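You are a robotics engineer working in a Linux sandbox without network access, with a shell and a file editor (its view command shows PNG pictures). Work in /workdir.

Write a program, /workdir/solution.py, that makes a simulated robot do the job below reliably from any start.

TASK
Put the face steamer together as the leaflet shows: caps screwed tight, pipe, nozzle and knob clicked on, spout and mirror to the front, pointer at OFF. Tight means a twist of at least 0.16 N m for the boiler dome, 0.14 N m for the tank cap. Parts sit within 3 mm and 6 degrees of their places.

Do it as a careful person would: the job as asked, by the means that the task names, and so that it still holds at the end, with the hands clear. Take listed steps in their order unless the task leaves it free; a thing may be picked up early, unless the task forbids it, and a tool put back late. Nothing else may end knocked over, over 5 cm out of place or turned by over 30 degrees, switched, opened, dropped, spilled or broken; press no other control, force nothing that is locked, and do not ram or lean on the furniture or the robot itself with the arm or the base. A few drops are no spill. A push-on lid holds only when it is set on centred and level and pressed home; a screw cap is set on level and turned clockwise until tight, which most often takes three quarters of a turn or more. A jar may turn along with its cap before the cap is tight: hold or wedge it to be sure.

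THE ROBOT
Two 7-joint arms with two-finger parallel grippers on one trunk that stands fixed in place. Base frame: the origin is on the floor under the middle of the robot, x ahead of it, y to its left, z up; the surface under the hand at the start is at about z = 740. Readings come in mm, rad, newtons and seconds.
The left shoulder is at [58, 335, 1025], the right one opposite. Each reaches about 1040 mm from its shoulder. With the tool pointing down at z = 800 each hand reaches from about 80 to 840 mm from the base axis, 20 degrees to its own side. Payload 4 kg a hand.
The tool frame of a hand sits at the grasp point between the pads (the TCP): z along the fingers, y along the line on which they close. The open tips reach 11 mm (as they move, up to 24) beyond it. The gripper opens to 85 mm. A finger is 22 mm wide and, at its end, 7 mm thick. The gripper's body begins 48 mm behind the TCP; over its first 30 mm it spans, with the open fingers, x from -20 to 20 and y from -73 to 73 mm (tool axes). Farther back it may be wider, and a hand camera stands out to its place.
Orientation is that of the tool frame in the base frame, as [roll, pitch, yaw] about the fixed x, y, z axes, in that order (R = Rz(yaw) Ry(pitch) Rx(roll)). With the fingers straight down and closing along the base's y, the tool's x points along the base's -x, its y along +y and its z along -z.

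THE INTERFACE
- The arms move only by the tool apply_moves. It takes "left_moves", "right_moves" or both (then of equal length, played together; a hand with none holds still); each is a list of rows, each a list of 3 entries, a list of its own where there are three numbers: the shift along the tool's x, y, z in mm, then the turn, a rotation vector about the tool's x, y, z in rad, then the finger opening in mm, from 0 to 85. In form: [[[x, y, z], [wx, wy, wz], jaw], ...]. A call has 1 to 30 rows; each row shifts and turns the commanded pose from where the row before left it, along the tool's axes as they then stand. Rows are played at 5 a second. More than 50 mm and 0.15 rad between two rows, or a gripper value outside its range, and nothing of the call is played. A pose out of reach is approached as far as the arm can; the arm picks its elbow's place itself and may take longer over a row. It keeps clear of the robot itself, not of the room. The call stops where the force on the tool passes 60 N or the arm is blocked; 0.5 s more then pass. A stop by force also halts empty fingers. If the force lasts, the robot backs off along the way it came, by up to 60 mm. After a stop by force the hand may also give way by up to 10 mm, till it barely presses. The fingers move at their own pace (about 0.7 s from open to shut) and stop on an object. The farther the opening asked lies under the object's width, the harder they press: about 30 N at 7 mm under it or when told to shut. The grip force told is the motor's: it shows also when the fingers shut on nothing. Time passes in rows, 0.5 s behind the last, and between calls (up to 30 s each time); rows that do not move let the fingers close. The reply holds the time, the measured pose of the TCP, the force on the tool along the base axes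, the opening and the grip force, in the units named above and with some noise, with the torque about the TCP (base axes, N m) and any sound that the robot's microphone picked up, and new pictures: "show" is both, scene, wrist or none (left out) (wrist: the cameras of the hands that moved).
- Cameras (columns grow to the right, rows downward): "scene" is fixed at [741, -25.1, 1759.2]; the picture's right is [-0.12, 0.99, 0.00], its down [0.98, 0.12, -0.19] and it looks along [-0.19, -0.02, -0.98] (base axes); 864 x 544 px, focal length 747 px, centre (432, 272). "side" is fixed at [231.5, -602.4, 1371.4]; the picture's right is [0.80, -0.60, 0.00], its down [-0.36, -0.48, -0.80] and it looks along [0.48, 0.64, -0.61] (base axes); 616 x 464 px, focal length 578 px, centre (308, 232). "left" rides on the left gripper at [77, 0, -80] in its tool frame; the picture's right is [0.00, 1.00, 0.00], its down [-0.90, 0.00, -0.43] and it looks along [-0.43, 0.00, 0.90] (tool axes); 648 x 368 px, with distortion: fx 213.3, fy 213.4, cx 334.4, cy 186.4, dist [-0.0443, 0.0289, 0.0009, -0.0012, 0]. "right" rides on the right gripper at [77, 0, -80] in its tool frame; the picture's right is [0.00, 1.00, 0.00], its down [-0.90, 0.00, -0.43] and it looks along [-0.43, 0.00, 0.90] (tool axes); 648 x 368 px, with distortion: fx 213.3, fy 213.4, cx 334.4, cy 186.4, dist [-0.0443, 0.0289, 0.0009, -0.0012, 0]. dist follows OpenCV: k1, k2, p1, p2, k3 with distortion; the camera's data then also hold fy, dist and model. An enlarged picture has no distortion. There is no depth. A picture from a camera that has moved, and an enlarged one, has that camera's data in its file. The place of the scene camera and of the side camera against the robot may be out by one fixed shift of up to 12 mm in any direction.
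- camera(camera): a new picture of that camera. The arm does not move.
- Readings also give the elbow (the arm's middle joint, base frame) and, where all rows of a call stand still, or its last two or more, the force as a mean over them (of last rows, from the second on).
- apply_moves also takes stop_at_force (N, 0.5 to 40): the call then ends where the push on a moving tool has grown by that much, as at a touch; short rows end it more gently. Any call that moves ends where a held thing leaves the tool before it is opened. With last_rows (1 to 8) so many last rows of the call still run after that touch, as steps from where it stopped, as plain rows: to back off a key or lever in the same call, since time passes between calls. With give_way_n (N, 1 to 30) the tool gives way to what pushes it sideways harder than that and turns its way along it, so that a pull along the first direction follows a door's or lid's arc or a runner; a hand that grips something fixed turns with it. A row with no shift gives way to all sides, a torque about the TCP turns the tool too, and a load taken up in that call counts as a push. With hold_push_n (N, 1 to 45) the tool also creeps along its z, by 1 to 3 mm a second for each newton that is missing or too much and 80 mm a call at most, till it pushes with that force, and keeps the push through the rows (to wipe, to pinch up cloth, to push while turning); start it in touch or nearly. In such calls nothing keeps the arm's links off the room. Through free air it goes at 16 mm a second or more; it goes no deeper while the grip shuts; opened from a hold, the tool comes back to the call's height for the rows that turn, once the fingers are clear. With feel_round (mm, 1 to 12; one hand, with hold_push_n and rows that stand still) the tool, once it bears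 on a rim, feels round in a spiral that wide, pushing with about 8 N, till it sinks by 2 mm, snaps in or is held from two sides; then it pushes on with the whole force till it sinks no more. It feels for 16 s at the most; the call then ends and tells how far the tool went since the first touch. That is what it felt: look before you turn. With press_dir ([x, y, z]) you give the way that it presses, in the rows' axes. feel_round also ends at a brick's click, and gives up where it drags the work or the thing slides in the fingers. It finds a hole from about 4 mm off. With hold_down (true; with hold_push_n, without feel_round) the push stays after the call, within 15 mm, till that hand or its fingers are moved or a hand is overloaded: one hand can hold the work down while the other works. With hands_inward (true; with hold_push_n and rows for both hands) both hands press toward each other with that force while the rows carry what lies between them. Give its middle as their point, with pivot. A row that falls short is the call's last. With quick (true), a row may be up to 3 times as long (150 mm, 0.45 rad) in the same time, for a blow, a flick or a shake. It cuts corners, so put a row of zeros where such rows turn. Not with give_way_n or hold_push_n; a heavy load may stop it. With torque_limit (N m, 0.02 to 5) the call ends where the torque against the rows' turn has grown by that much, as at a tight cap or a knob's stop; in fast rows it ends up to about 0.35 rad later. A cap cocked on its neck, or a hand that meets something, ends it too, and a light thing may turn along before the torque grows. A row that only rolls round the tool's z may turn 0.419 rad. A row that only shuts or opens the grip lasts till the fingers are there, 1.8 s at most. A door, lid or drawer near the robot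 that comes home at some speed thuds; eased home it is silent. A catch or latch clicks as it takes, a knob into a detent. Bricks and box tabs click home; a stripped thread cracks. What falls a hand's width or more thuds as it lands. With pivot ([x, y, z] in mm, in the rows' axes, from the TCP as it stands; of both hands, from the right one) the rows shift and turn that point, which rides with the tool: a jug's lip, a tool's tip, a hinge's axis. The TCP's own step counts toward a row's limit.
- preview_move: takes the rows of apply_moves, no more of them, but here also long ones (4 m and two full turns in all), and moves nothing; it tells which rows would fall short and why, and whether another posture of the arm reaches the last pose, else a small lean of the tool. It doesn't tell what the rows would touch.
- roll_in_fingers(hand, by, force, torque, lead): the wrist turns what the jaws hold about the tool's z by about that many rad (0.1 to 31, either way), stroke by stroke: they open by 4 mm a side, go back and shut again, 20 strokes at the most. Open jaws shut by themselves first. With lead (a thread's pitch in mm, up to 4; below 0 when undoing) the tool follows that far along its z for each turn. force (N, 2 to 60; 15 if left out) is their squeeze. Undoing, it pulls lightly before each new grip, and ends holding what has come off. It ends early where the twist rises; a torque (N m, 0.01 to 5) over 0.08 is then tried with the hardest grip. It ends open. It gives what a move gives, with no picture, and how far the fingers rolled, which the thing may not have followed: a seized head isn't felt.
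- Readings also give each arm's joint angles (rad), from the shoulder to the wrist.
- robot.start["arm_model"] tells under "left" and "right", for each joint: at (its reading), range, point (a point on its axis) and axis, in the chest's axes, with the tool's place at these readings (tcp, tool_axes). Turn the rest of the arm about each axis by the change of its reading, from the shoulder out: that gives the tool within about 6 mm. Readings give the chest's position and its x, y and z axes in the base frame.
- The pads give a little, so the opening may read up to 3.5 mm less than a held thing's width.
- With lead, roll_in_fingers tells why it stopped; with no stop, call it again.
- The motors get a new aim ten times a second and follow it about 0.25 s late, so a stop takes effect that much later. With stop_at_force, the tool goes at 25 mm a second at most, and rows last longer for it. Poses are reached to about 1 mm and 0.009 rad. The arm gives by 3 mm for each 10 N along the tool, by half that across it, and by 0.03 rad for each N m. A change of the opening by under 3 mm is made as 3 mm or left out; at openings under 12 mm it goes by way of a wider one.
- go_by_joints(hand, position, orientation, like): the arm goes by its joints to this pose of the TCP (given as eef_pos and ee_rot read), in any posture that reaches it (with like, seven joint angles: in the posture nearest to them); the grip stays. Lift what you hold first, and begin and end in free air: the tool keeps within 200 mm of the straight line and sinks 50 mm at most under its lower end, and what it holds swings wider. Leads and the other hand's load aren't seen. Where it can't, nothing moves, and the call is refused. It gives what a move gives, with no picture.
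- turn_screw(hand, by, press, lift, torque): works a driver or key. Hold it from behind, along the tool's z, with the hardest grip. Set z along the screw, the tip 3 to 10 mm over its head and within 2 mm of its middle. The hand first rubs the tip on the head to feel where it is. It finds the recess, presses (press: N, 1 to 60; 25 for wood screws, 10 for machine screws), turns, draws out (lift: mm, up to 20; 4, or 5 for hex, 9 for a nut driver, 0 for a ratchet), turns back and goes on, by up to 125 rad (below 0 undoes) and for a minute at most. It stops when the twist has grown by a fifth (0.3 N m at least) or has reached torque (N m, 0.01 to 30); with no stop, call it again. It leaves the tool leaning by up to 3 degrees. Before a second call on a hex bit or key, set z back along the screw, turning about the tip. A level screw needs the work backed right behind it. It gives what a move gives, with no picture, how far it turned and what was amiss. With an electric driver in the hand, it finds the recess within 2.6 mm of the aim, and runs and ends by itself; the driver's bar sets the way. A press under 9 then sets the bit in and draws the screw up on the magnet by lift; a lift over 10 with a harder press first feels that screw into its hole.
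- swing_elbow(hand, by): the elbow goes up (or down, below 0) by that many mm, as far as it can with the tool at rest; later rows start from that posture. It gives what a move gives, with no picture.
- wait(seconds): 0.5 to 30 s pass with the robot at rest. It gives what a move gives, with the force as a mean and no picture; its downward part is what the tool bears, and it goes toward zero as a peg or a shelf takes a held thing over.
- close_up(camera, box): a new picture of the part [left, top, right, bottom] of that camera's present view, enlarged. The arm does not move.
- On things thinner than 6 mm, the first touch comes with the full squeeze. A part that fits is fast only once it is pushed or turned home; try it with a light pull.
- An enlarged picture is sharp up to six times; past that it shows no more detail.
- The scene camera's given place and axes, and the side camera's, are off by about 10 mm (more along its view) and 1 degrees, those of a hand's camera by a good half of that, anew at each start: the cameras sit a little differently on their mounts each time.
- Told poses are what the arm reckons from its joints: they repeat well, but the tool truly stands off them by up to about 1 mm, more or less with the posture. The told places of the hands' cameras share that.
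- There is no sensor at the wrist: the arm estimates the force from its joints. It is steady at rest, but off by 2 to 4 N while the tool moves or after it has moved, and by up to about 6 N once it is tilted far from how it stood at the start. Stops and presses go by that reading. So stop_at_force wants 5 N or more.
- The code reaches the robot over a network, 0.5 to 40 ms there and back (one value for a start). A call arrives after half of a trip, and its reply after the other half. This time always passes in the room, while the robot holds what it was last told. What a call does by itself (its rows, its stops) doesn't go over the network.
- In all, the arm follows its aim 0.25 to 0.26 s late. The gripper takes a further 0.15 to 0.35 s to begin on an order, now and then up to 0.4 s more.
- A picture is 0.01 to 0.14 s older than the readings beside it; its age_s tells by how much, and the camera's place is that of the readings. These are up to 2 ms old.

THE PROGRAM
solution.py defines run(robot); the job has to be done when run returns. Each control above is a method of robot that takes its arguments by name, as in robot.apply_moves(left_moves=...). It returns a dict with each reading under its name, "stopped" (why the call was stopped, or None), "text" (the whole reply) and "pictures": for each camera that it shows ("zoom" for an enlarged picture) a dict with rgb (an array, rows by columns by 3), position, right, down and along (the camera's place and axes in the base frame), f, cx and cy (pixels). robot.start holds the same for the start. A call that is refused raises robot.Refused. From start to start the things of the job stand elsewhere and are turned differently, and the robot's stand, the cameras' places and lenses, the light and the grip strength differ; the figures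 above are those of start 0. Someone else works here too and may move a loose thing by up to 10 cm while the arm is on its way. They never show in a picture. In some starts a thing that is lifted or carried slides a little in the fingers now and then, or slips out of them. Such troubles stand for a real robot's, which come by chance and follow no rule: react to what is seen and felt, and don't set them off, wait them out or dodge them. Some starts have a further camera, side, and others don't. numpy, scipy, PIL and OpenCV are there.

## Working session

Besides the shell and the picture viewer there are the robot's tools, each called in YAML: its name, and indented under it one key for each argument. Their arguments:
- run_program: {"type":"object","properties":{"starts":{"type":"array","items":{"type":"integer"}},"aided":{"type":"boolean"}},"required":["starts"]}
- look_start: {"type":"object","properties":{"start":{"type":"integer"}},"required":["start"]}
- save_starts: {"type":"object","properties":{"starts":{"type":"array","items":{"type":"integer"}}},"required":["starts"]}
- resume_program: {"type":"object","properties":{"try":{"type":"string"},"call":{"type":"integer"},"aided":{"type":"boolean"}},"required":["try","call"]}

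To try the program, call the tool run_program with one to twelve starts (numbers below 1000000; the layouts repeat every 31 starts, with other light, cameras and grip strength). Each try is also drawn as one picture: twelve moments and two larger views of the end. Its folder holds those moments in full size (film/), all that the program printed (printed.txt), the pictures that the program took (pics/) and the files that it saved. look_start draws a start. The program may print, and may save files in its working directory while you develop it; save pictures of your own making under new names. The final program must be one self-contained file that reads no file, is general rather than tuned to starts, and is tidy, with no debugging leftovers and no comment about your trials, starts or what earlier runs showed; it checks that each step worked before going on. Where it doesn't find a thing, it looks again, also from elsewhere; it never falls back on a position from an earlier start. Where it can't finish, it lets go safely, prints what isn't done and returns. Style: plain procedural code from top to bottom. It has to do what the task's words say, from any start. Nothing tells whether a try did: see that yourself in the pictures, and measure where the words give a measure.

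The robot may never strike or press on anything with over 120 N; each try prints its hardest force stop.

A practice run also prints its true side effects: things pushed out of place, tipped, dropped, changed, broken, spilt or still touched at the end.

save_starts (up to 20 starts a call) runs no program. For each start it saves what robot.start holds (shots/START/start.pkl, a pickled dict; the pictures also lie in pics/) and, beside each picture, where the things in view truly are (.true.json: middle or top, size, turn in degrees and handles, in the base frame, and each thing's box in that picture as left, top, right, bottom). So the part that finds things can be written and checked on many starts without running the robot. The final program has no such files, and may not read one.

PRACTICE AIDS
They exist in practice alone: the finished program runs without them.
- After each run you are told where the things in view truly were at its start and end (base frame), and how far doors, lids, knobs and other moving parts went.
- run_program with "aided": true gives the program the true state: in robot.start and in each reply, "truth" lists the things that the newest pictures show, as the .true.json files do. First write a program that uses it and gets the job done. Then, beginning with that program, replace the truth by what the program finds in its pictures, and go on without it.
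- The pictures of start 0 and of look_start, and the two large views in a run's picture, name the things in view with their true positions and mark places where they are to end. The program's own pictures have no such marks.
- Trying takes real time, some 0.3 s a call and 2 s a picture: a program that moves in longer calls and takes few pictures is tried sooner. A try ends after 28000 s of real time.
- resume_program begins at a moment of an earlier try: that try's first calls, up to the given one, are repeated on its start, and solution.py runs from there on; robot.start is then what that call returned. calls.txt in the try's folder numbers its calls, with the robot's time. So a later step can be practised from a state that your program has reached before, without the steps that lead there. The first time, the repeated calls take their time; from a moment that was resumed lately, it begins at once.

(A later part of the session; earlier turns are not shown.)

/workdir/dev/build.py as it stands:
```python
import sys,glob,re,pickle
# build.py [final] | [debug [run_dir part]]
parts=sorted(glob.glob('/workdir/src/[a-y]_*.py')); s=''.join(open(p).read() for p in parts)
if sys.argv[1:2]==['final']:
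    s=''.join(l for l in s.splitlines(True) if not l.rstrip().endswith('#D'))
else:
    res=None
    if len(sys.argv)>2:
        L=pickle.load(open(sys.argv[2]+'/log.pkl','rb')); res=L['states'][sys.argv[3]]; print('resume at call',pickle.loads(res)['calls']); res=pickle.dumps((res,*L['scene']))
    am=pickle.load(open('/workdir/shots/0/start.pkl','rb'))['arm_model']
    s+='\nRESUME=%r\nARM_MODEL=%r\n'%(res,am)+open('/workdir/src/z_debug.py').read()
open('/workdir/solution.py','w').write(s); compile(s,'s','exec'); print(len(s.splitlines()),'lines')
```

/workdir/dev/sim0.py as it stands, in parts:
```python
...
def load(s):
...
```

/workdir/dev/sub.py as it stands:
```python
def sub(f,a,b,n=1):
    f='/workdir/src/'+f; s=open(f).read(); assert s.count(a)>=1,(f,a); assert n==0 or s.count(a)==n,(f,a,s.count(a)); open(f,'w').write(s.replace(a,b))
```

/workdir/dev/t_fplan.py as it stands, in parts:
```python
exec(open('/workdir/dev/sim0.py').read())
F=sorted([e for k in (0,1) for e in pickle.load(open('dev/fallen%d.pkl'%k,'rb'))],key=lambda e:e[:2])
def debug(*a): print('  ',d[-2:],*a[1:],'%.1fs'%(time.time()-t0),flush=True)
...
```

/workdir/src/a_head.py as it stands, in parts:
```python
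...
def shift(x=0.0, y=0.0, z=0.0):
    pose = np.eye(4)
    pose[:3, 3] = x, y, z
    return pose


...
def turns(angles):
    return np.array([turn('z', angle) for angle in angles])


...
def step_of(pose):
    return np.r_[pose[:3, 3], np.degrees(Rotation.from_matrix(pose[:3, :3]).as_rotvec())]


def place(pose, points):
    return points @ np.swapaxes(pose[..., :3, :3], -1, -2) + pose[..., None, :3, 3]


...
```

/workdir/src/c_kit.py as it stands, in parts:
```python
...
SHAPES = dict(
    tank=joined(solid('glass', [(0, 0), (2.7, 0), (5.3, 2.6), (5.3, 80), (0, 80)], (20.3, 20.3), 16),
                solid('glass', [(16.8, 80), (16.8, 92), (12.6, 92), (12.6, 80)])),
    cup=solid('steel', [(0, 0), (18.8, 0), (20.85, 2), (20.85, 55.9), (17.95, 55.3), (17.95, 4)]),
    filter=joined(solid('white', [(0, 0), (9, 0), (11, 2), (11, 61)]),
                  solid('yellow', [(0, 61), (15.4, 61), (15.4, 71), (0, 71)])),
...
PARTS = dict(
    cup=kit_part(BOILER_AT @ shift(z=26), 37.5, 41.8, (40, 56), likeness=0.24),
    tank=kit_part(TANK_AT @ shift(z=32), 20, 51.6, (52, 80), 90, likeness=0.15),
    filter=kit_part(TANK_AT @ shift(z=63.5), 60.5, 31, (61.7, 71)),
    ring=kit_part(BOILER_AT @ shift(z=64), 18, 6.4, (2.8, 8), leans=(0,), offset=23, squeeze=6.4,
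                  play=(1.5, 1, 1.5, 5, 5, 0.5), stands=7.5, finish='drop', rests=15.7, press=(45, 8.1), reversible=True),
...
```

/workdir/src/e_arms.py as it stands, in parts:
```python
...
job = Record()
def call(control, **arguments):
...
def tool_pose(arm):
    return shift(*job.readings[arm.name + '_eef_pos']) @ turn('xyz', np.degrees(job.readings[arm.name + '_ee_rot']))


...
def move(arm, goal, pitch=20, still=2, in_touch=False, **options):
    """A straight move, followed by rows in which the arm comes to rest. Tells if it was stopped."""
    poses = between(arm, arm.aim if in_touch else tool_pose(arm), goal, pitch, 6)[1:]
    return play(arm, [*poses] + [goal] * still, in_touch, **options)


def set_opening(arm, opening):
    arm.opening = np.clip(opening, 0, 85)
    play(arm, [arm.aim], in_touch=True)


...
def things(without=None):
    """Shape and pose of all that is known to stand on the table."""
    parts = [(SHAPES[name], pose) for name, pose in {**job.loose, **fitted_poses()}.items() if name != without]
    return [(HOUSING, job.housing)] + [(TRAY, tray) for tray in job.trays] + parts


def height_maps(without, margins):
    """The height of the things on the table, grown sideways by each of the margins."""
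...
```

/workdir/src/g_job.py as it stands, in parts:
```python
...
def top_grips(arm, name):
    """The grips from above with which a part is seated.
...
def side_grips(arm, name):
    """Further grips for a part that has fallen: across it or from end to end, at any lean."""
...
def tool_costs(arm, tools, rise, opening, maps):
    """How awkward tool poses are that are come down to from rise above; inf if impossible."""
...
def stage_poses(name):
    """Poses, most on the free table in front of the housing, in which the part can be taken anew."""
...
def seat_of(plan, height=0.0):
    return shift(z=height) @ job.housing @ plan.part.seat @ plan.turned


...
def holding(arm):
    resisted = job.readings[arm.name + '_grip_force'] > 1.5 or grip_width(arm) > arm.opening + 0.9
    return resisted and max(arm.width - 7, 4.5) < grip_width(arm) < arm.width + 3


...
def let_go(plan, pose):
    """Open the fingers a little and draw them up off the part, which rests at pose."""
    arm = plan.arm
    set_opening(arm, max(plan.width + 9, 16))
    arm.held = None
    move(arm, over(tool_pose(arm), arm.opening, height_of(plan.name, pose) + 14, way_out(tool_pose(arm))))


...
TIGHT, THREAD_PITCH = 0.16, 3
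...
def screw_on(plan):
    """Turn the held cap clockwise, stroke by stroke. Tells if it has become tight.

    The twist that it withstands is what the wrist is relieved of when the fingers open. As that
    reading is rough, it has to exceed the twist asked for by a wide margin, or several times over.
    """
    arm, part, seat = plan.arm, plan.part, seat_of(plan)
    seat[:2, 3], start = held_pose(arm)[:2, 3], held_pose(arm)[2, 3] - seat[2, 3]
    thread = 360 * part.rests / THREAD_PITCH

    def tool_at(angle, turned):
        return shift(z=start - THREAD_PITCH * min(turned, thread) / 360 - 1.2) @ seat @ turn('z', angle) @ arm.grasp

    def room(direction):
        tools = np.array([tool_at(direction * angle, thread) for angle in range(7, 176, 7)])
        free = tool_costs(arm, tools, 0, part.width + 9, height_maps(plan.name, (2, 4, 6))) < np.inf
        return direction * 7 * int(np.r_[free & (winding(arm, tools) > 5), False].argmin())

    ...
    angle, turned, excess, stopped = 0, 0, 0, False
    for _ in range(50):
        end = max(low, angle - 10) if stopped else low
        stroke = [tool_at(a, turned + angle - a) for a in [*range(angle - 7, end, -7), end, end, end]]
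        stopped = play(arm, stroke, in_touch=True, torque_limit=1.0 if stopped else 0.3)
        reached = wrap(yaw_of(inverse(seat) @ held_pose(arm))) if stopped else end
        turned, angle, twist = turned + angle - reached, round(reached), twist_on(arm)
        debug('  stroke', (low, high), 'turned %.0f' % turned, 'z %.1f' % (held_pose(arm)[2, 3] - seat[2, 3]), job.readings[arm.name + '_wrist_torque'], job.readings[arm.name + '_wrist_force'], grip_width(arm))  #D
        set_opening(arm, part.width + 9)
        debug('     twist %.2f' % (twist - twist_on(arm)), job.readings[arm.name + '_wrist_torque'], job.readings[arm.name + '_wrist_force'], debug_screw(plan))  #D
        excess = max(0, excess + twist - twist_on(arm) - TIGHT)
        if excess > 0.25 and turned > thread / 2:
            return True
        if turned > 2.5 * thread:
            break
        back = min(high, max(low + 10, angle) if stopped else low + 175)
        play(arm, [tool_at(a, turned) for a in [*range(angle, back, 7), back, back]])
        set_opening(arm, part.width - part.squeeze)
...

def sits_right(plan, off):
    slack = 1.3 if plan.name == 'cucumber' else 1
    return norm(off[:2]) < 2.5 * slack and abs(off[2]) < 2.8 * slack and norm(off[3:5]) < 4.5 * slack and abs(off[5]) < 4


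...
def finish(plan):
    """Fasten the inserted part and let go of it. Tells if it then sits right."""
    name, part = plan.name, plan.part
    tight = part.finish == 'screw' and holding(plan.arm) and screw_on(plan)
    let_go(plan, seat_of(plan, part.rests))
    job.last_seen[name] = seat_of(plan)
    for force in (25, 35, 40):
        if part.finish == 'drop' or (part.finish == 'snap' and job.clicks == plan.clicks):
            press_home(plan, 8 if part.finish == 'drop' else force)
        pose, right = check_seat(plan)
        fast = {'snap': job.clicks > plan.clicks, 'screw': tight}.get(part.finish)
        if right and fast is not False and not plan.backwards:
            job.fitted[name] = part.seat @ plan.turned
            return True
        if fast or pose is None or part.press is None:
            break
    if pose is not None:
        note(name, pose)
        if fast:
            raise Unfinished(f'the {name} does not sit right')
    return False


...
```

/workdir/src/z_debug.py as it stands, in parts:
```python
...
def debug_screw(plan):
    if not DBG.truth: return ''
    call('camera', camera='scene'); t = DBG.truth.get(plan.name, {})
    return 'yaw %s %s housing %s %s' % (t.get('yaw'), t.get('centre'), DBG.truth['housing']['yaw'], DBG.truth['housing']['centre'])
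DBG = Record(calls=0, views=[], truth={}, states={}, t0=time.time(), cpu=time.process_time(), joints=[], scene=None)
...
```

run_program:
  starts: [34,35]
  aided: true

```text
start 34: the program ran to its end; ended at 703 s after 394 calls; force stops 0; side effects: none; picture: runs/016_start34/film.png
truly, at the start (base frame, mm): steamer housing middle [680.0, 0.0, 772.0], turned -76.0 degrees; boiler cup middle [562.0, 215.0, 772.0], turned -89.0 degrees; sealing ring middle [754.0, 345.0, 755.0], turned -89.0 degrees; herb basket middle [757.0, 220.0, 759.0], turned -89.0 degrees; cucumber chunk middle [710.0, 279.0, 764.0], turned -89.0 degrees; water tank middle [555.0, -328.0, 790.0], turned -97.0 degrees; filter cartridge middle [670.0, -222.0, 779.0], turned -97.0 degrees; battery pack middle [655.0, -341.0, 772.0], turned -97.0 degrees; scent vial middle [613.0, -275.0, 768.0], turned -97.0 degrees; stem mirror middle [750.0, -358.0, 821.0], turned -97.0 degrees; boiler dome middle [564.0, 340.0, 783.0], turned -89.0 degrees; steam pipe middle [657.0, 213.0, 771.0], turned -89.0 degrees; nozzle head middle [661.0, 348.0, 769.0], turned -124.0 degrees; tank cap middle [571.0, -209.0, 758.0], turned -97.0 degrees; timer knob middle [765.0, -229.0, 753.0], turned -47.0 degrees; blue tank tray middle [657.0, -280.0, 752.0], turned -97.0 degrees
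truly, at the end (base frame, mm): steamer housing middle [678.0, -1.0, 772.0], turned -80.0 degrees; boiler cup middle [684.0, 52.0, 794.0], turned -104.0 degrees; sealing ring middle [685.0, 53.0, 808.0], turned -131.0 degrees; herb basket middle [684.0, 53.0, 817.0], turned -98.0 degrees; cucumber chunk middle [685.0, 52.0, 826.0], turned -109.0 degrees; water tank middle [710.0, -51.0, 818.0], turned 9.0 degrees; filter cartridge middle [710.0, -52.0, 839.0], turned -89.0 degrees; battery pack middle [644.0, -68.0, 794.0], turned -80.0 degrees; scent vial middle [634.0, -9.0, 796.0], turned -47.0 degrees; stem mirror middle [741.0, 8.0, 849.0], turned -80.0 degrees; boiler dome middle [684.0, 53.0, 832.0], turned 81.0 degrees; steam pipe middle [684.0, 53.0, 882.0], turned -98.0 degrees; nozzle head middle [674.0, 51.0, 920.0], turned -80.0 degrees; tank cap middle [710.0, -51.0, 866.0], turned 121.0 degrees; timer knob middle [619.0, 47.0, 801.0], turned -81.0 degrees; blue tank tray middle [657.0, -283.0, 752.0], turned -98.0 degrees
87]   held 0.55 [-0.08 -0.44 -0.03  0.05 -0.22 -0.18]
[385 687]   held 0.57 [ 0.   -0.46 -0.23  0.1  -0.18 -0.11]
[385 687]        chose 0.57 w 57.60 true-est [ 0.1 -0.5  0.9] tilt 1/0 yaw 0
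[385 687]   housing 0.51 [-0.91  1.21 -0.12 -0.01  0.01  0.16]
[387 689]   held 0.58 [-0.31  0.26 -0.04  0.01 -0.07 -0.02]
[387 689]   held 0.57 [-0.27  0.25 -0.14  0.03 -0.03 -0.02]
[387 689]        chose 0.58 w 57.60 true-est [0.8 0.2 0.7] tilt 1/0 yaw -0
[387 689]   housing 0.54 [ 0.06  0.21 -0.   -0.01  0.    0.14]
[388 690]   aim [-0.21  0.35 24.14 -0.2  -0.07  0.05]
[390 694]   down [-0.57 -0.05 -0.13 -0.01  0.19  0.  ] [2.0, -1.0, 0.4]
[393 696]   housing 0.61 [-0.29 -0.38  0.14 -0.01  0.    0.04]
[393 696]   check 0.29/0.30 [ 0.12  0.57 -0.17 -1.88 -0.27 -0.14] [ 0.65  0.74 -0.11 -1.82 -0.51 -0.11] true-est [3.7 0.1 0.4] tilt 3/0 yaw -0
The mirror is in place.
[394 702] end real 1168 cpu 52

start 35: the program ran to its end; ended at 747 s after 403 calls; force stops 0; side effects: none; picture: runs/016_start35/film.png
truly, at the start (base frame, mm): steamer housing middle [645.0, -48.0, 772.0], turned -81.0 degrees; boiler cup middle [568.0, 150.0, 772.0], turned -91.0 degrees; sealing ring middle [765.0, 272.0, 755.0], turned -91.0 degrees; herb basket middle [763.0, 147.0, 759.0], turned -91.0 degrees; cucumber chunk middle [719.0, 208.0, 764.0], turned -91.0 degrees; water tank middle [569.0, -386.0, 790.0], turned -92.0 degrees; filter cartridge middle [672.0, -269.0, 779.0], turned -92.0 degrees; battery pack middle [669.0, -389.0, 772.0], turned -92.0 degrees; scent vial middle [620.0, -328.0, 768.0], turned -92.0 degrees; stem mirror middle [765.0, -397.0, 821.0], turned -92.0 degrees; boiler dome middle [575.0, 275.0, 783.0], turned -91.0 degrees; steam pipe middle [663.0, 144.0, 771.0], turned -91.0 degrees; nozzle head middle [672.0, 279.0, 769.0], turned -126.0 degrees; tank cap middle [572.0, -266.0, 758.0], turned -92.0 degrees; timer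 knob middle [767.0, -267.0, 753.0], turned -42.0 degrees
truly, at the end (base frame, mm): steamer housing middle [644.0, -45.0, 772.0], turned -94.0 degrees; boiler cup middle [662.0, 5.0, 794.0], turned -114.0 degrees; sealing ring middle [662.0, 5.0, 808.0], turned -133.0 degrees; herb basket middle [662.0, 5.0, 817.0], turned -124.0 degrees; cucumber chunk middle [660.0, 5.0, 826.0], turned -123.0 degrees; water tank middle [663.0, -101.0, 818.0], turned -94.0 degrees; filter cartridge middle [663.0, -101.0, 839.0], turned -96.0 degrees; battery pack middle [595.0, -103.0, 794.0], turned -94.0 degrees; scent vial middle [599.0, -42.0, 796.0], turned -55.0 degrees; stem mirror middle [704.0, -51.0, 849.0], turned -94.0 degrees; boiler dome middle [663.0, 6.0, 832.0], turned 65.0 degrees; steam pipe middle [663.0, 6.0, 882.0], turned -104.0 degrees; nozzle head middle [653.0, 6.0, 921.0], turned -94.0 degrees; tank cap middle [663.0, -101.0, 866.0], turned 44.0 degrees; timer knob middle [598.0, 16.0, 801.0], turned -93.0 degrees; blue tank tray middle [665.0, -329.0, 752.0], turned -92.0 degrees
]   held 0.70 [ 0.33 -0.5   0.14  0.68  0.32 -0.  ]
[394 731]   held 0.71 [ 0.23 -0.5   0.25  0.76  0.2  -0.  ]
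[394 731]        chose 0.71 w 56.80 true-est [0.1 0.3 0. ] tilt 0/1 yaw -0
[394 731]   housing 0.60 [ 0.77 -0.26  0.5  -0.01  0.   -0.03]
[396 733]   held 0.68 [-0.12  0.16 -0.02 -0.29 -0.05 -0.01]
[396 733]   held 0.69 [-0.17  0.16  0.02 -0.42 -0.08 -0.01]
[396 733]        chose 0.69 w 56.80 true-est [0.7 0.1 0.3] tilt 0/0 yaw -0
[396 733]   housing 0.67 [-0.12 -0.18  0.08 -0.01 -0.    0.04]
[397 734]   aim [ 0.72  0.4  24.72 -0.01 -0.33 -0.1 ]
[399 738]   down [-0.16 -0.27  0.13  0.06 -0.1  -0.07] [-2.7, -0.1, 3.2]
[402 741]   housing 0.57 [ 0.02 -0.3   0.08 -0.01 -0.    0.04]
[402 741]   check 0.61/0.62 [ 0.19 -0.55 -0.24 -0.06 -0.01  0.18] [ 0.42 -0.75 -0.29 -0.16 -0.11  0.16] true-est [-0.4  0.3 -0.2] tilt 0/0 yaw -0
The mirror is in place.
[403 747] end real 1251 cpu 47
```

```bash
cd /workdir && grep -E "=====|plan |!|missing|doubt|not |inspect|Stopped|Trace|twist|miss" runs/016_start34/printed.txt | cut -c1-200 | head -120
```

```text
[6 14]    miss [-0.91  0.77 -0.2  -0.21 -0.11 -0.1 ] [0.328, 0.878, -0.515, 0.836, 0.393, 1.503, 2.66]
[14 32]    miss [ 0.78  0.11 -1.11 -0.05 -0.21 -0.23] [-0.337, 0.511, -0.712, 1.573, 0.384, 1.141, 2.587]
[15 32]   doubt knob 0.00
[16 32] not knob 0.11 0.05 [661.66 367.4  743.87] 0.36 true-est [ 103.3 -596.4   -0. ] tilt 0/0 yaw -47
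[19 48]    miss [-0.75 -0.85  0.53 -0.09  0.17  0.36] [0.328, 0.873, -0.518, 0.85, 0.387, 1.497, 2.656]
[27 66]    miss [ 0.55  0.55 -0.93  0.21 -0.21  0.03] [-0.3, 0.51, -0.689, 1.566, 0.375, 1.143, 2.601]
[28 66] ===== cup real 91 cpu 18
[28 66] plan cup left cost 0.7 w 41.8 lean 0 tilt 0->0 tool 0/0->0/0 wind 44->38 bend 47->76  
[47 100] ===== tank real 137 cpu 20
[47 100] plan tank right cost 3.7 w 51.6 lean 8 tilt 0->0 tool -8/0->-8/0 wind 110->11 bend 48->67  
[57 125]    miss [-0.4   1.04  1.88  0.16  0.19  0.26] [0.23, 1.103, -0.684, 0.679, 0.651, 1.367, 2.726]
[63 131]    ! stopped in row 4 (right hand): the force on the tool changed by as much as was asked
[72 141] ===== filter real 196 cpu 23
[72 141] plan filter right cost 1.7 w 31.0 lean 15 tilt 0->0 tool -15/0->-15/0 wind 44->37 bend 41->62  
[74 145]   doubt knob 0.16
[91 169] ===== ring real 239 cpu 24
[91 169] plan ring left cost 0.2 w 6.4 lean 0 tilt 0->0 tool 0/0->0/0 wind 58->47 bend 68->73  
[111 206]    ! stopped in row 12 (left hand): the force on the tool changed by as much as was asked
[114 208] ===== basket real 297 cpu 26
[114 208] plan basket left cost 0.9 w 42.0 lean 8 tilt 0->0 tool -8/-0->-8/0 wind 34->43 bend 61->65  
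[132 234] ===== cucumber real 344 cpu 28
[132 234] plan cucumber left cost 0.8 w 24.0 lean 8 tilt 0->0 tool -8/-0->-8/0 wind 41->42 bend 53->66  
[135 242]    miss [-0.52  0.19  0.3  -0.46  0.09  0.23] [-0.054, 0.976, -0.398, 1.11, 0.49, 1.042, 2.22]
[150 260] ===== dome real 387 cpu 29
[150 260] plan dome left cost 1.1 w 60.0 lean 0 tilt 0->0 tool -0/0->0/0 wind 40->58 bend 43->79  
[168 292]      twist -0.08 [-0.47, -0.15, 0.16] [-0.5, 2.0, 1.8] yaw -144.0 [683.0, 54.0, 836.0] housing -76.0 [680.0, -1.0, 772.0]
[173 306]      twist 0.00 [-0.14, -0.03, 0.15] [1.1, 2.0, -1.1] yaw 41.0 [683.0, 54.0, 835.0] housing -76.0 [680.0, 0.0, 772.0]
[176 319]    ! stopped in row 11 (left hand): the torque grew by the amount asked
[178 320]      twist 0.00 [0.18, -0.07, 0.21] [0.1, -0.3, -0.5] yaw -28.0 [683.0, 54.0, 834.0] housing -76.0 [681.0, 0.0, 772.0]
[183 325]      twist -0.01 [-0.08, 0.08, 0.09] [0.9, 1.1, 0.3] yaw -39.0 [683.0, 54.0, 834.0] housing -76.0 [681.0, 0.0, 772.0]
[188 337]      twist -0.04 [-0.42, -0.03, 0.2] [0.5, 2.5, -1.5] yaw 146.0 [683.0, 54.0, 832.0] housing -76.0 [681.0, 0.0, 772.0]
[191 348]    ! stopped in row 10 (left hand): the torque grew by the amount asked
[193 349]      twist -0.20 [-0.15, -0.09, 0.16] [-0.1, 1.7, 0.6] yaw 86.0 [683.0, 54.0, 832.0] housing -76.0 [681.0, 0.0, 772.0]
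[198 355]      twist 0.85 [-0.01, 0.09, 0.16] [1.4, 0.3, 0.1] yaw 81.0 [684.0, 53.0, 832.0] housing -80.0 [678.0, -1.0, 772.0]
[201 358] ===== cap real 622 cpu 31
[201 358] plan cap right cost 2.6 w 44.6 lean 8 tilt 0->0 tool -8/-0->-8/0 wind 67->37 bend 36->74  
[204 368]   doubt cap 0.00
[205 368] missing cap 0.00 true-est [  2.4 -57.8   0.3] tilt 0/0 yaw 0
[212 385]    miss [-0.21 -0.41  0.94  0.09 -0.   -0.37] [0.154, 0.672, 0.042, 1.304, -0.03, 1.168, 0.202]
[213 385] inspect cap [ 572. -268.  744.] score 0.44 [ 569.84 -267.87  743.31] true-est [ 0.1 -1.1  0.7] tilt 0/0 yaw 0
[213 385] plan cap right cost 2.7 w 44.6 lean 8 tilt 0->0 tool -8/0->-8/0 wind 71->37 bend 36->74  
[214 398]    miss [ 0.12  0.96 -0.73  0.11 -0.11  0.21] [-0.021, 0.668, -0.335, 1.735, 0.485, 0.764, 1.676]
[222 412]    miss [ 1.35  1.36  1.03  0.07 -0.2  -0.06] [0.305, 1.045, -0.527, 0.613, 0.546, 1.454, 2.358]
[231 423]      twist 0.02 [-0.13, 0.06, 0.03] [1.0, 0.8, -0.9] yaw -113.0 [709.0, -51.0, 870.0] housing -80.0 [678.0, -1.0, 772.0]
[236 432]      twist 0.07 [-0.13, -0.05, -0.07] [0.1, 0.4, -1.0] yaw 162.0 [710.0, -51.0, 870.0] housing -80.0 [678.0, -1.0, 772.0]
[241 443]      twist 0.06 [-0.16, -0.03, -0.04] [-0.3, 0.5, -0.9] yaw 79.0 [710.0, -51.0, 869.0] housing -80.0 [678.0, -1.0, 772.0]
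[246 453]      twist -0.01 [-0.11, -0.05, -0.08] [-0.5, 0.4, -0.7] yaw -5.0 [710.0, -51.0, 868.0] housing -80.0 [678.0, -1.0, 772.0]
[251 463]      twist 0.02 [-0.01, 0.13, 0.07] [0.3, 0.3, -0.2] yaw -89.0 [710.0, -51.0, 868.0] housing -80.0 [678.0, -1.0, 772.0]
[256 473]      twist -0.10 [-0.17, 0.18, 0.16] [1.1, 1.3, -0.2] yaw -173.0 [709.0, -51.0, 867.0] housing -80.0 [678.0, -1.0, 772.0]
[259 481]    ! stopped in row 9 (right hand): the torque grew by the amount asked
[261 482]      twist -0.02 [-0.14, -0.18, 0.07] [-0.7, 0.5, -0.9] yaw 128.0 [710.0, -51.0, 866.0] housing -80.0 [678.0, -1.0, 772.0]
[266 488]      twist 0.76 [-0.1, 0.0, 0.02] [-0.1, 0.6, -0.5] yaw 121.0 [710.0, -51.0, 866.0] housing -80.0 [678.0, -1.0, 772.0]
[269 490] ===== knob real 881 cpu 42
[269 490] plan knob right cost 3.5 w 28.0 lean 8 tilt 0->0 tool -8/0->-8/0 wind 8->71 bend 58->67  
[272 497]    miss [ 0.72 -0.79  0.61 -0.3  -0.14  0.15] [-0.031, 1.143, -0.529, 0.848, 0.552, 1.115, 2.786]
[278 508]    miss [-0.44 -1.03  0.25 -0.16  0.06  0.06] [0.522, 1.028, -0.372, 0.859, 0.471, 1.271, 1.773]
[284 513]    ! stopped in row 5 (right hand): the force on the tool changed by as much as was asked
[289 520]    ! heard: snap
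[292 523] ===== vial real 930 cpu 44
[292 523] plan vial right cost 0.5 w 19.6 lean 0 tilt 0->0 tool 0/-0->0/0 wind 46->19 bend 50->70  
[293 527]    miss [ 1.12 -0.53  1.09 -0.32 -0.12 -0.09] [-0.159, 0.764, -0.447, 1.485, 0.37, 0.972, 2.056]
[310 550] ===== battery real 964 cpu 45
[310 550] plan battery right cost 3.7 w 45.6 lean 0 tilt 0->0 tool 0/0->0/0 wind 6->14 bend 56->67  
[311 556]    miss [-1.05 -0.3  -0.94  0.1  -0.   -0.15] [-0.314, 0.869, -0.592, 1.292, 0.494, 1.126, 2.709]
[319 569]    miss [-0.72 -0.21  0.86  0.09  0.08  0.23] [0.195, 1.025, -0.621, 0.902, 0.532, 1.349, 2.639]
[328 578] ===== pipe real 1003 cpu 47
[328 578] plan pipe left cost 0.9 w 39.8 lean 8 tilt 0->0 tool -8/-0->-8/0 wind 38->38 bend 44->71  
[348 618]    ! heard: snap
[351 621] ===== nozzle real 1054 cpu 49
[351 621] plan nozzle left cost 5.7 w 42.0 lean -12 tilt 0->0 tool 12/0->12/0 wind 105->192 bend 47->65  
[352 627]    miss [-0.89 -0.03 -0.64  0.15  0.21 -0.23] [-0.25, 0.778, -0.216, 1.393, -0.051, 0.89, 1.155]
[354 630]    miss [ 1.03  0.65  0.41  0.27 -0.31  0.28] [-0.222, 0.853, -0.201, 1.309, -0.04, 0.894, 1.134]
[366 648]    ! stopped in row 6 (left hand): the force on the tool changed by as much as was asked
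[371 656]    ! heard: snap
[374 658] ===== mirror real 1113 cpu 50
[374 658] plan mirror right cost 10.3 w 58.0 lean -15 tilt 0->0 tool 14/-18->14/-18 wind 176->187 bend 47->59  
[378 674]    miss [ 0.64  0.08  0.84  0.17  0.05 -0.05] [-0.248, 0.831, -0.056, 1.005, -0.33, 1.1, 0.171]
```

View /workdir/runs/016_start34/film.png

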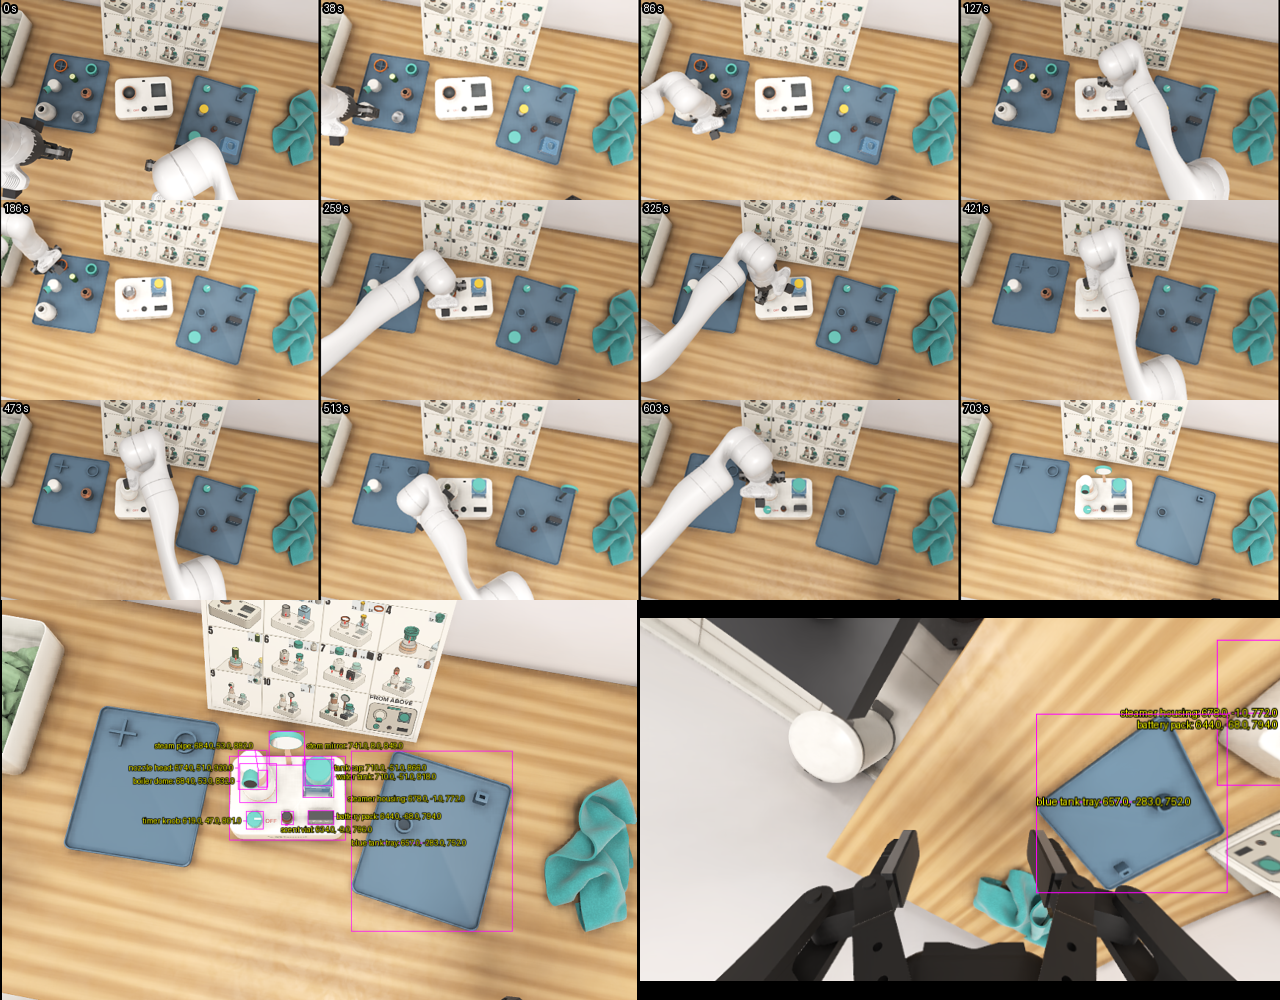

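```bash
cd /workdir && grep -E "=====|plan |!|missing|doubt|not |inspect|Stopped|Trace|twist|stroke" runs/016_start35/printed.txt | cut -c1-200 | head -120; tail -c 1500 runs/016_start35/calls.txt; ls runs/016_start35
```

```text
[15 45]   doubt knob 0.03
[16 45] not knob 0.12 0.06 [787.48 139.9  744.11] 69.50 true-est [ -20.5 -406.9   -0.3] tilt 0/0 yaw -112
[29 80] ===== cup real 111 cpu 20
[29 80] plan cup left cost 0.6 w 41.8 lean 0 tilt 0->0 tool 0/0->0/0 wind 40->39 bend 50->76  
[48 116] ===== tank real 156 cpu 22
[48 116] plan tank right cost 1.5 w 51.6 lean 0 tilt 0->0 tool 0/0->0/0 wind 86->101 bend 48->74  
[67 149] ===== filter real 205 cpu 23
[67 149] plan filter right cost 0.9 w 31.0 lean 8 tilt 0->0 tool -8/0->-8/0 wind 43->46 bend 52->67  
[85 177] ===== ring real 247 cpu 25
[85 177] plan ring left cost 0.8 w 6.4 lean 0 tilt 0->0 tool 0/0->0/0 wind 54->47 bend 73->72  
[108 216] ===== basket real 308 cpu 27
[108 216] plan basket left cost 1.6 w 42.0 lean 15 tilt 0->0 tool -15/0->-15/0 wind 45->38 bend 55->50  
[126 241] ===== cucumber real 352 cpu 28
[126 241] plan cucumber left cost 0.9 w 24.0 lean 8 tilt 0->0 tool -8/0->-8/0 wind 47->43 bend 58->66  
[144 267] ===== dome real 398 cpu 30
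[144 267] plan dome left cost 1.0 w 60.0 lean 0 tilt 0->0 tool -0/0->0/0 wind 46->58 bend 46->78  
[160 299]   stroke (-49, 175) turned 49 z 3.7 [0.24, -0.05, 0.15] [-1.1, -1.7, 4.2] 59.60
[162 300]      twist 0.03 [0.24, -0.07, 0.12] [0.6, -1.3, 0.8] yaw -150.0 [651.0, 6.0, 836.0] housing -81.0 [645.0, -48.0, 772.0]
[165 318]   stroke (-49, 175) turned 224 z -0.0 [0.09, 0.17, 0.01] [-5.7, 0.5, 3.9] 59.10
[167 319]      twist 0.03 [0.03, -0.02, -0.02] [-0.1, 0.3, -0.6] yaw 35.0 [651.0, 6.0, 835.0] housing -81.0 [645.0, -48.0, 772.0]
[170 338]   stroke (-49, 175) turned 399 z -1.5 [0.45, 0.12, 0.04] [-9.8, 2.2, 4.3] 59.10
[172 339]      twist -0.01 [0.06, 0.02, 0.05] [0.5, -0.5, -1.5] yaw -140.0 [655.0, 7.0, 833.0] housing -82.0 [648.0, -47.0, 772.0]
[175 352]    ! stopped in row 14 (left hand): the torque grew by the amount asked
[175 352]   stroke (-49, 175) turned 492 z -1.6 [0.05, 0.42, 0.06] [3.5, 0.6, 2.7] 60.00
[177 354]      twist -0.10 [-0.07, 0.47, 0.16] [2.0, 0.8, 0.7] yaw 127.0 [655.0, 7.0, 832.0] housing -82.0 [648.0, -47.0, 772.0]
[180 358]   stroke (-49, 175) turned 502 z -0.0 [-0.21, 0.09, 0.13] [4.9, -1.8, 0.6] 60.00
[182 359]      twist 0.01 [-0.03, 0.16, 0.12] [1.1, -0.4, 0.6] yaw 117.0 [655.0, 7.0, 832.0] housing -82.0 [648.0, -47.0, 772.0]
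[185 367]    ! stopped in row 4 (left hand): the torque grew by the amount asked
[185 367]   stroke (-49, 175) turned 524 z -1.8 [0.16, 0.13, 0.11] [1.0, -1.1, 1.1] 59.60
[187 368]      twist -0.01 [0.19, 0.15, 0.12] [0.9, -1.6, 1.0] yaw 140.0 [655.0, 7.0, 832.0] housing -82.0 [648.0, -47.0, 772.0]
[190 372]   stroke (-49, 175) turned 534 z -0.5 [0.31, 0.34, 0.06] [4.3, 0.2, 2.9] 59.60
[192 373]      twist -0.05 [0.1, 0.28, 0.11] [1.9, -0.2, 1.2] yaw 130.0 [655.0, 7.0, 832.0] housing -82.0 [648.0, -47.0, 772.0]
[195 380]    ! stopped in row 8 (left hand): the torque grew by the amount asked
[195 380]   stroke (-49, 175) turned 575 z -0.3 [0.11, -0.04, -0.09] [1.5, -0.3, 1.0] 60.00
[197 381]      twist -0.22 [0.09, -0.07, 0.13] [1.0, -0.4, 0.9] yaw 88.0 [655.0, 7.0, 832.0] housing -82.0 [648.0, -47.0, 772.0]
[200 385]   stroke (-49, 175) turned 585 z -0.1 [0.07, -0.14, 0.18] [4.2, 0.0, 0.3] 60.00
[202 386]      twist 0.20 [0.0, 0.19, -0.02] [0.2, 0.5, 1.4] yaw 79.0 [655.0, 7.0, 832.0] housing -82.0 [648.0, -47.0, 772.0]
[205 391]    ! stopped in row 2 (left hand): the torque grew by the amount asked
[205 391]   stroke (-49, 175) turned 588 z -0.7 [0.15, 0.34, -0.09] [4.5, -2.6, -1.6] 59.10
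[207 392]      twist -0.24 [0.01, 0.21, 0.15] [1.7, 0.6, -0.7] yaw 77.0 [657.0, 6.0, 832.0] housing -85.0 [647.0, -48.0, 772.0]
[210 397]   stroke (-49, 175) turned 598 z -0.8 [0.18, -0.27, 0.88] [2.6, -1.1, 1.0] 59.10
[212 398]      twist 0.76 [0.26, 0.11, 0.12] [0.4, -1.0, 0.4] yaw 69.0 [657.0, 4.0, 832.0] housing -90.0 [642.0, -48.0, 772.0]
[220 413] ===== cap real 736 cpu 34
[220 413] plan cap right cost 0.7 w 44.6 lean 0 tilt 0->0 tool -0/-0->0/0 wind 38->90 bend 43->76  
[237 449]   stroke (-154, 84) turned 154 z 3.5 [0.12, 0.07, -0.03] [-1.6, 1.9, 2.6] 44.90
[239 450]      twist 0.01 [-0.24, 0.16, -0.04] [-0.2, 2.5, 0.4] yaw 75.0 [665.0, -104.0, 870.0] housing -90.0 [642.0, -48.0, 772.0]
[242 465]   stroke (-154, 84) turned 329 z 0.3 [0.05, -0.01, 0.02] [-0.3, 1.2, 3.2] 44.90
[244 466]      twist 0.04 [0.12, -0.1, -0.02] [-1.1, -0.1, 0.4] yaw -100.0 [665.0, -103.0, 868.0] housing -90.0 [642.0, -48.0, 772.0]
[247 480]   stroke (-154, 84) turned 504 z 0.0 [0.29, 0.23, -0.02] [-0.3, 0.0, 2.7] 44.40
[249 481]      twist 0.05 [0.02, -0.13, -0.07] [-1.3, 0.9, 0.5] yaw 85.0 [665.0, -103.0, 867.0] housing -90.0 [642.0, -48.0, 772.0]
[252 490]    ! stopped in row 6 (right hand): the torque grew by the amount asked
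[252 490]   stroke (-154, 84) turned 539 z -0.8 [0.15, -0.07, 0.04] [-1.7, 0.3, -0.3] 43.90
[254 492]      twist -0.02 [0.15, -0.08, 0.06] [-1.4, 0.1, -0.5] yaw 51.0 [665.0, -104.0, 866.0] housing -90.0 [642.0, -48.0, 772.0]
[257 496]   stroke (-154, 84) turned 549 z -0.7 [0.04, 0.29, 0.93] [-3.2, 0.1, 1.7] 43.90
[259 498]      twist 1.01 [-0.1, 0.19, -0.08] [0.1, 1.2, -0.2] yaw 43.0 [663.0, -103.0, 866.0] housing -94.0 [645.0, -46.0, 772.0]
[262 500] ===== knob real 910 cpu 36
[269 520] plan knob right cost 6.2 w 28.0 lean 22 tilt 0->0 tool -22/-0->-22/0 wind 29->113 bend 31->78  
[288 552]    ! heard: snap
[291 555] ===== vial real 977 cpu 38
[291 555] plan vial right cost 0.2 w 19.6 lean 0 tilt 0->0 tool 0/-0->0/0 wind 41->32 bend 51->62  
[306 579]    ! stopped in row 4 (right hand): the force on the tool changed by as much as was asked
[315 588] ===== battery real 1024 cpu 40
[315 588] plan battery right cost 5.9 w 45.6 lean 0 tilt 0->0 tool -0/0->0/0 wind -4->28 bend 59->58  
[333 617] ===== pipe real 1062 cpu 42
[333 617] plan pipe left cost 1.0 w 39.8 lean 8 tilt 0->0 tool -8/-0->-8/0 wind 44->38 bend 49->72  
[358 665]    ! heard: snap
[359 666]    ! stopped in row 3 (left hand): the held thing left the tool
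[361 667] ===== nozzle real 1129 cpu 44
[361 667] plan nozzle left cost 5.4 w 42.0 lean -12 tilt 0->0 tool 12/0->12/0 wind 111->180 bend 47->65  
[380 702]    ! heard: snap
[383 705] ===== mirror real 1189 cpu 45
[383 705] plan mirror right cost 9.7 w 58.0 lean 8 tilt 0->0 tool -8/10->-8/10 wind -2->24 bend 70->66  
moves
340 634.2 s apply_moves
341 636.1 s apply_moves
342 637.4 s apply_moves
343 640.8 s apply_moves
344 640.8 s close_up
345 642.6 s apply_moves
346 642.6 s close_up
347 643.9 s apply_moves
348 644.9 s apply_moves
349 647.0 s apply_moves
350 648.1 s apply_moves
351 649.9 s apply_moves
352 651.4 s apply_moves
353 655.7 s apply_moves
354 656.9 s apply_moves
355 658.2 s apply_moves
356 658.2 s close_up
357 660.1 s apply_moves
358 664.8 s apply_moves
359 666.0 s apply_moves
360 667.1 s apply_moves
361 667.1 s close_up
362 673.4 s apply_moves
363 673.4 s close_up
364 676.4 s apply_moves
365 676.4 s close_up
366 677.9 s apply_moves
367 680.6 s apply_moves
368 682.5 s apply_moves
369 683.8 s apply_moves
370 688.0 s apply_moves
371 688.0 s close_up
372 689.8 s apply_moves
373 689.8 s close_up
374 691.1 s apply_moves
375 692.1 s apply_moves
376 694.0 s apply_moves
377 695.6 s apply_moves
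378 697.1 s apply_moves
379 698.6 s apply_moves
380 702.2 s apply_moves
381 703.1 s apply_moves
382 704.6 s apply_moves
383 704.6 s close_up
384 710.7 s apply_moves
385 716.1 s apply_moves
386 716.1 s close_up
387 719.3 s apply_moves
388 719.3 s close_up
389 720.9 s apply_moves
390 724.0 s apply_moves
391 725.4 s apply_moves
392 726.7 s apply_moves
393 731.3 s apply_moves
394 731.3 s close_up
395 733.1 s apply_moves
396 733.1 s close_up
397 734.5 s apply_moves
398 735.4 s apply_moves
399 737.7 s apply_moves
400 739.0 s apply_moves
401 740.8 s apply_moves
402 740.8 s close_up
403 746.7 s apply_moves
calls.txt
film
film.png
log.pkl
pics
printed.txt
solution.py
```

```bash
cd /workdir && grep -E "stroke|twist" runs/016_start34/printed.txt | cut -c1-200 | head -60
```

```text
[166 290]   stroke (-49, 175) turned 49 z 4.1 [-0.24, -0.14, 0.08] [-2.4, 2.5, 3.5] 59.50
[168 292]      twist -0.08 [-0.47, -0.15, 0.16] [-0.5, 2.0, 1.8] yaw -144.0 [683.0, 54.0, 836.0] housing -76.0 [680.0, -1.0, 772.0]
[171 305]   stroke (-49, 175) turned 224 z 1.5 [0.02, -0.05, 0.15] [3.0, 2.4, 0.6] 58.80
[173 306]      twist 0.00 [-0.14, -0.03, 0.15] [1.1, 2.0, -1.1] yaw 41.0 [683.0, 54.0, 835.0] housing -76.0 [680.0, 0.0, 772.0]
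[176 319]   stroke (-49, 175) turned 293 z 1.9 [0.15, -0.08, 0.21] [1.0, -0.5, 0.6] 59.50
[178 320]      twist 0.00 [0.18, -0.07, 0.21] [0.1, -0.3, -0.5] yaw -28.0 [683.0, 54.0, 834.0] housing -76.0 [681.0, 0.0, 772.0]
[181 324]   stroke (-49, 175) turned 303 z 0.8 [-0.07, 0.07, 0.08] [0.8, 0.7, 0.2] 59.50
[183 325]      twist -0.01 [-0.08, 0.08, 0.09] [0.9, 1.1, 0.3] yaw -39.0 [683.0, 54.0, 834.0] housing -76.0 [681.0, 0.0, 772.0]
[186 336]   stroke (-49, 175) turned 478 z -0.0 [0.21, 0.02, 0.16] [-0.2, 3.1, 2.0] 59.50
[188 337]      twist -0.04 [-0.42, -0.03, 0.2] [0.5, 2.5, -1.5] yaw 146.0 [683.0, 54.0, 832.0] housing -76.0 [681.0, 0.0, 772.0]
[191 348]   stroke (-49, 175) turned 541 z -0.5 [-0.44, -0.07, -0.04] [1.2, 5.0, 2.2] 58.80
[193 349]      twist -0.20 [-0.15, -0.09, 0.16] [-0.1, 1.7, 0.6] yaw 86.0 [683.0, 54.0, 832.0] housing -76.0 [681.0, 0.0, 772.0]
[196 354]   stroke (-49, 175) turned 551 z -0.7 [-0.29, 0.04, 1.01] [3.2, 0.6, 0.2] 59.50
[198 355]      twist 0.85 [-0.01, 0.09, 0.16] [1.4, 0.3, 0.1] yaw 81.0 [684.0, 53.0, 832.0] housing -80.0 [678.0, -1.0, 772.0]
[229 421]   stroke (-56, 28) turned 56 z 4.0 [-0.06, 0.0, 0.05] [2.4, 0.2, 1.2] 43.90
[231 423]      twist 0.02 [-0.13, 0.06, 0.03] [1.0, 0.8, -0.9] yaw -113.0 [709.0, -51.0, 870.0] housing -80.0 [678.0, -1.0, 772.0]
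[234 431]   stroke (-56, 28) turned 140 z 2.7 [-0.06, -0.09, 0.0] [1.1, -2.2, 1.3] 43.90
[236 432]      twist 0.07 [-0.13, -0.05, -0.07] [0.1, 0.4, -1.0] yaw 162.0 [710.0, -51.0, 870.0] housing -80.0 [678.0, -1.0, 772.0]
[239 442]   stroke (-56, 28) turned 224 z 1.9 [-0.07, 0.11, 0.02] [0.5, 0.4, 2.8] 44.90
[241 443]      twist 0.06 [-0.16, -0.03, -0.04] [-0.3, 0.5, -0.9] yaw 79.0 [710.0, -51.0, 869.0] housing -80.0 [678.0, -1.0, 772.0]
[244 452]   stroke (-56, 28) turned 308 z 1.3 [-0.2, 0.16, -0.09] [1.6, -1.5, 2.2] 44.90
[246 453]      twist -0.01 [-0.11, -0.05, -0.08] [-0.5, 0.4, -0.7] yaw -5.0 [710.0, -51.0, 868.0] housing -80.0 [678.0, -1.0, 772.0]
[249 462]   stroke (-56, 28) turned 392 z 0.3 [-0.08, 0.1, 0.09] [0.5, 0.6, 2.4] 44.90
[251 463]      twist 0.02 [-0.01, 0.13, 0.07] [0.3, 0.3, -0.2] yaw -89.0 [710.0, -51.0, 868.0] housing -80.0 [678.0, -1.0, 772.0]
[254 472]   stroke (-56, 28) turned 476 z 0.1 [-0.35, 0.05, 0.06] [0.8, -0.6, 1.4] 43.70
[256 473]      twist -0.10 [-0.17, 0.18, 0.16] [1.1, 1.3, -0.2] yaw -173.0 [709.0, -51.0, 867.0] housing -80.0 [678.0, -1.0, 772.0]
[259 481]   stroke (-56, 28) turned 534 z 0.1 [-0.12, -0.21, 0.05] [0.1, -0.3, 0.2] 43.90
[261 482]      twist -0.02 [-0.14, -0.18, 0.07] [-0.7, 0.5, -0.9] yaw 128.0 [710.0, -51.0, 866.0] housing -80.0 [678.0, -1.0, 772.0]
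[264 486]   stroke (-56, 28) turned 544 z -0.3 [-0.2, 0.06, 0.78] [0.3, 0.6, 2.0] 43.90
[266 488]      twist 0.76 [-0.1, 0.0, 0.02] [-0.1, 0.6, -0.5] yaw 121.0 [710.0, -51.0, 866.0] housing -80.0 [678.0, -1.0, 772.0]
```

```bash
cd /workdir && export OMP_NUM_THREADS=1 OPENBLAS_NUM_THREADS=1 && cat > dev/t_mir.py <<'EOF'
exec(open('/workdir/dev/sim0.py').read())
F=sorted([e for k in (0,1) for e in pickle.load(open('dev/fallen%d.pkl'%k,'rb'))],key=lambda e:e[:2])
for name,d,p,housing,loose,trays in F:
    if name!='mirror': continue
    load(0); order=list(PARTS); before=order[:order.index(name)]
    vars(job).update(housing=housing,trays=trays,loose={},fitted={n:PARTS[n].seat for n in before})
    job.loose[name]=p; maps=height_maps(name,(2,5,10)); job.far_edge = max(place(pose, shape['points'])[:, 0].max() for shape, pose in things())
    part=PARTS[name]; seat=job.housing@part.seat
    poses=np.array([p,seat]+stage_poses(name))
    print(d[-2:],'pose',p[:3,3],'axis',p[:3,2],'normal',p[:3,1],'low %.1f'%place(p,SHAPES[name]['points'])[:,2].min(), 'housing',step_of(housing)[[0,1,5]])
    for arm in job.arms:
        kinds=top_grips(arm,name)+side_grips(arm,name)
        C=[];S=[]
        for k in kinds:
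            t=tool_costs(arm,poses[:,None,None]@k.turns[:,None]@k.grasps,np.full(len(poses),45.)[:,None,None],k.width+8,maps).min(axis=1)
            C.append(t);S.append(np.full(t.shape[1],k.seats))
        C=np.isfinite(np.hstack(C));S=np.hstack(S); up=poses[:,2,1]<-.9; dn=poses[:,2,1]>.9; up[:3]=dn[:3]=False
        print('  ',arm.name,'source',C[0].sum(),'seat',(C[1]&S).sum(),'back',(C[2]&S).sum(),'seat&back',(C[1]&C[2]&S).sum(),'up&seat',(C[up].any(0)&C[1]&S).sum(),'dn&back',(C[dn].any(0)&C[2]&S).sum(),'src&up',(C[0]&C[up].any(0)).sum(),'src&dn',(C[0]&C[dn].any(0)).sum())
EOF
python3 dev/t_mir.py
```

```text
31 pose [ 722.97 -170.87  754.92] axis [ 0.29  0.95 -0.07] normal [0.03 0.07 1.  ] low 739.4 housing [642.16  15.86 -91.36]
   left source 0 seat 180 back 166 seat&back 0 up&seat 0 dn&back 1 src&up 0 src&dn 0
   right source 7 seat 654 back 608 seat&back 0 up&seat 0 dn&back 1 src&up 0 src&dn 4
33 pose [ 694.14 -217.68  746.11] axis [-0.17  0.98  0.06] normal [ 0.01 -0.06  1.  ] low 743.3 housing [593.06  50.23 -91.94]
   left source 39 seat 507 back 504 seat&back 134 up&seat 1 dn&back 0 src&up 0 src&dn 25
   right source 179 seat 821 back 777 seat&back 0 up&seat 1 dn&back 0 src&up 0 src&dn 117
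35 pose [ 729.44 -175.54  749.  ] axis [ 0.15 -0.97  0.19] normal [-0.99 -0.16 -0.01] low 743.7 housing [645.24 -47.86 -80.33]
   left source 0 seat 84 back 96 seat&back 0 up&seat 0 dn&back 0 src&up 0 src&dn 0
   right source 568 seat 551 back 521 seat&back 0 up&seat 0 dn&back 0 src&up 0 src&dn 0
36 pose [ 750.91 -160.63  756.44] axis [ 0.47  0.88 -0.08] normal [-0.02 -0.08 -1.  ] low 739.7 housing [648.16  47.62 -81.57]
   left source 0 seat 237 back 230 seat&back 0 up&seat 1 dn&back 1 src&up 0 src&dn 0
   right source 25 seat 393 back 372 seat&back 0 up&seat 1 dn&back 1 src&up 6 src&dn 0
37 pose [ 745.51 -636.97  757.91] axis [-0.08  0.99  0.09] normal [-1.   -0.08 -0.01] low 740.0 housing [590.08 -12.23 -89.54]
   left source 0 seat 356 back 360 seat&back 6 up&seat 0 dn&back 1 src&up 0 src&dn 0
   right source 0 seat 973 back 908 seat&back 18 up&seat 0 dn&back 1 src&up 0 src&dn 0
38 pose [ 722.8  -263.23  765.51] axis [ 0.43  0.9  -0.13] normal [-0.03 -0.14 -0.99] low 739.9 housing [ 663.44    0.22 -101.89]
   left source 0 seat 88 back 69 seat&back 0 up&seat 0 dn&back 0 src&up 0 src&dn 0
   right source 43 seat 695 back 653 seat&back 0 up&seat 0 dn&back 0 src&up 18 src&dn 0
39 pose [723.53  42.28 744.85] axis [0.36 0.93 0.01] normal [-0.02 -0.    1.  ] low 741.4 housing [673.37  55.92 -94.86]
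   left source 0 seat 114 back 101 seat&back 0 up&seat 0 dn&back 0 src&up 0 src&dn 0
   right source 0 seat 459 back 438 seat&back 0 up&seat 0 dn&back 0 src&up 0 src&dn 0
```

```bash
cd /workdir && python3 - <<'EOF'
exec(open('dev/sub.py').read())
sub('g_job.py',"tool_costs(arm, tools, 0, part.width + 9, height_maps(plan.name, (2, 4, 6)))","tool_costs(arm, tools, 0, wide, height_maps(plan.name, (2, 4, 6)))")
sub('g_job.py',"        set_opening(arm, part.width + 9)\n","        set_opening(arm, wide)\n")
sub('g_job.py',"    thread = 360 * part.rests / THREAD_PITCH\n","    thread, wide = 360 * part.rests / THREAD_PITCH, part.width + 18\n")
sub('g_job.py',"set_opening(arm, max(plan.width + 9, 16))","set_opening(arm, max(plan.width + 9, 16, arm.opening))")
sub('g_job.py','''def sits_right(plan, off):''','''def back_against_socket(arm):
    """Set the mirror's stem against the back wall of its socket, where it cannot tip over backwards."""
    tool, back = tool_pose(arm), shift(*1.2 * job.housing[:3, 1])
    for goal in (shift(z=5) @ tool, shift(z=5) @ back @ tool, shift(z=-0.5) @ back @ tool):
        move(arm, goal, pitch=3)


def sits_right(plan, off):''')
sub('g_job.py','''    let_go(plan, seat_of(plan, part.rests))
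''','''    if name == 'mirror' and holding(plan.arm):
        back_against_socket(plan.arm)
    let_go(plan, seat_of(plan, part.rests))
''')
sub('z_debug.py',"    if not DBG.truth: return ''\n    call('camera'","    return ''\n    call('camera'")
EOF
python3 dev/build.py
```

```text
1672 lines
```

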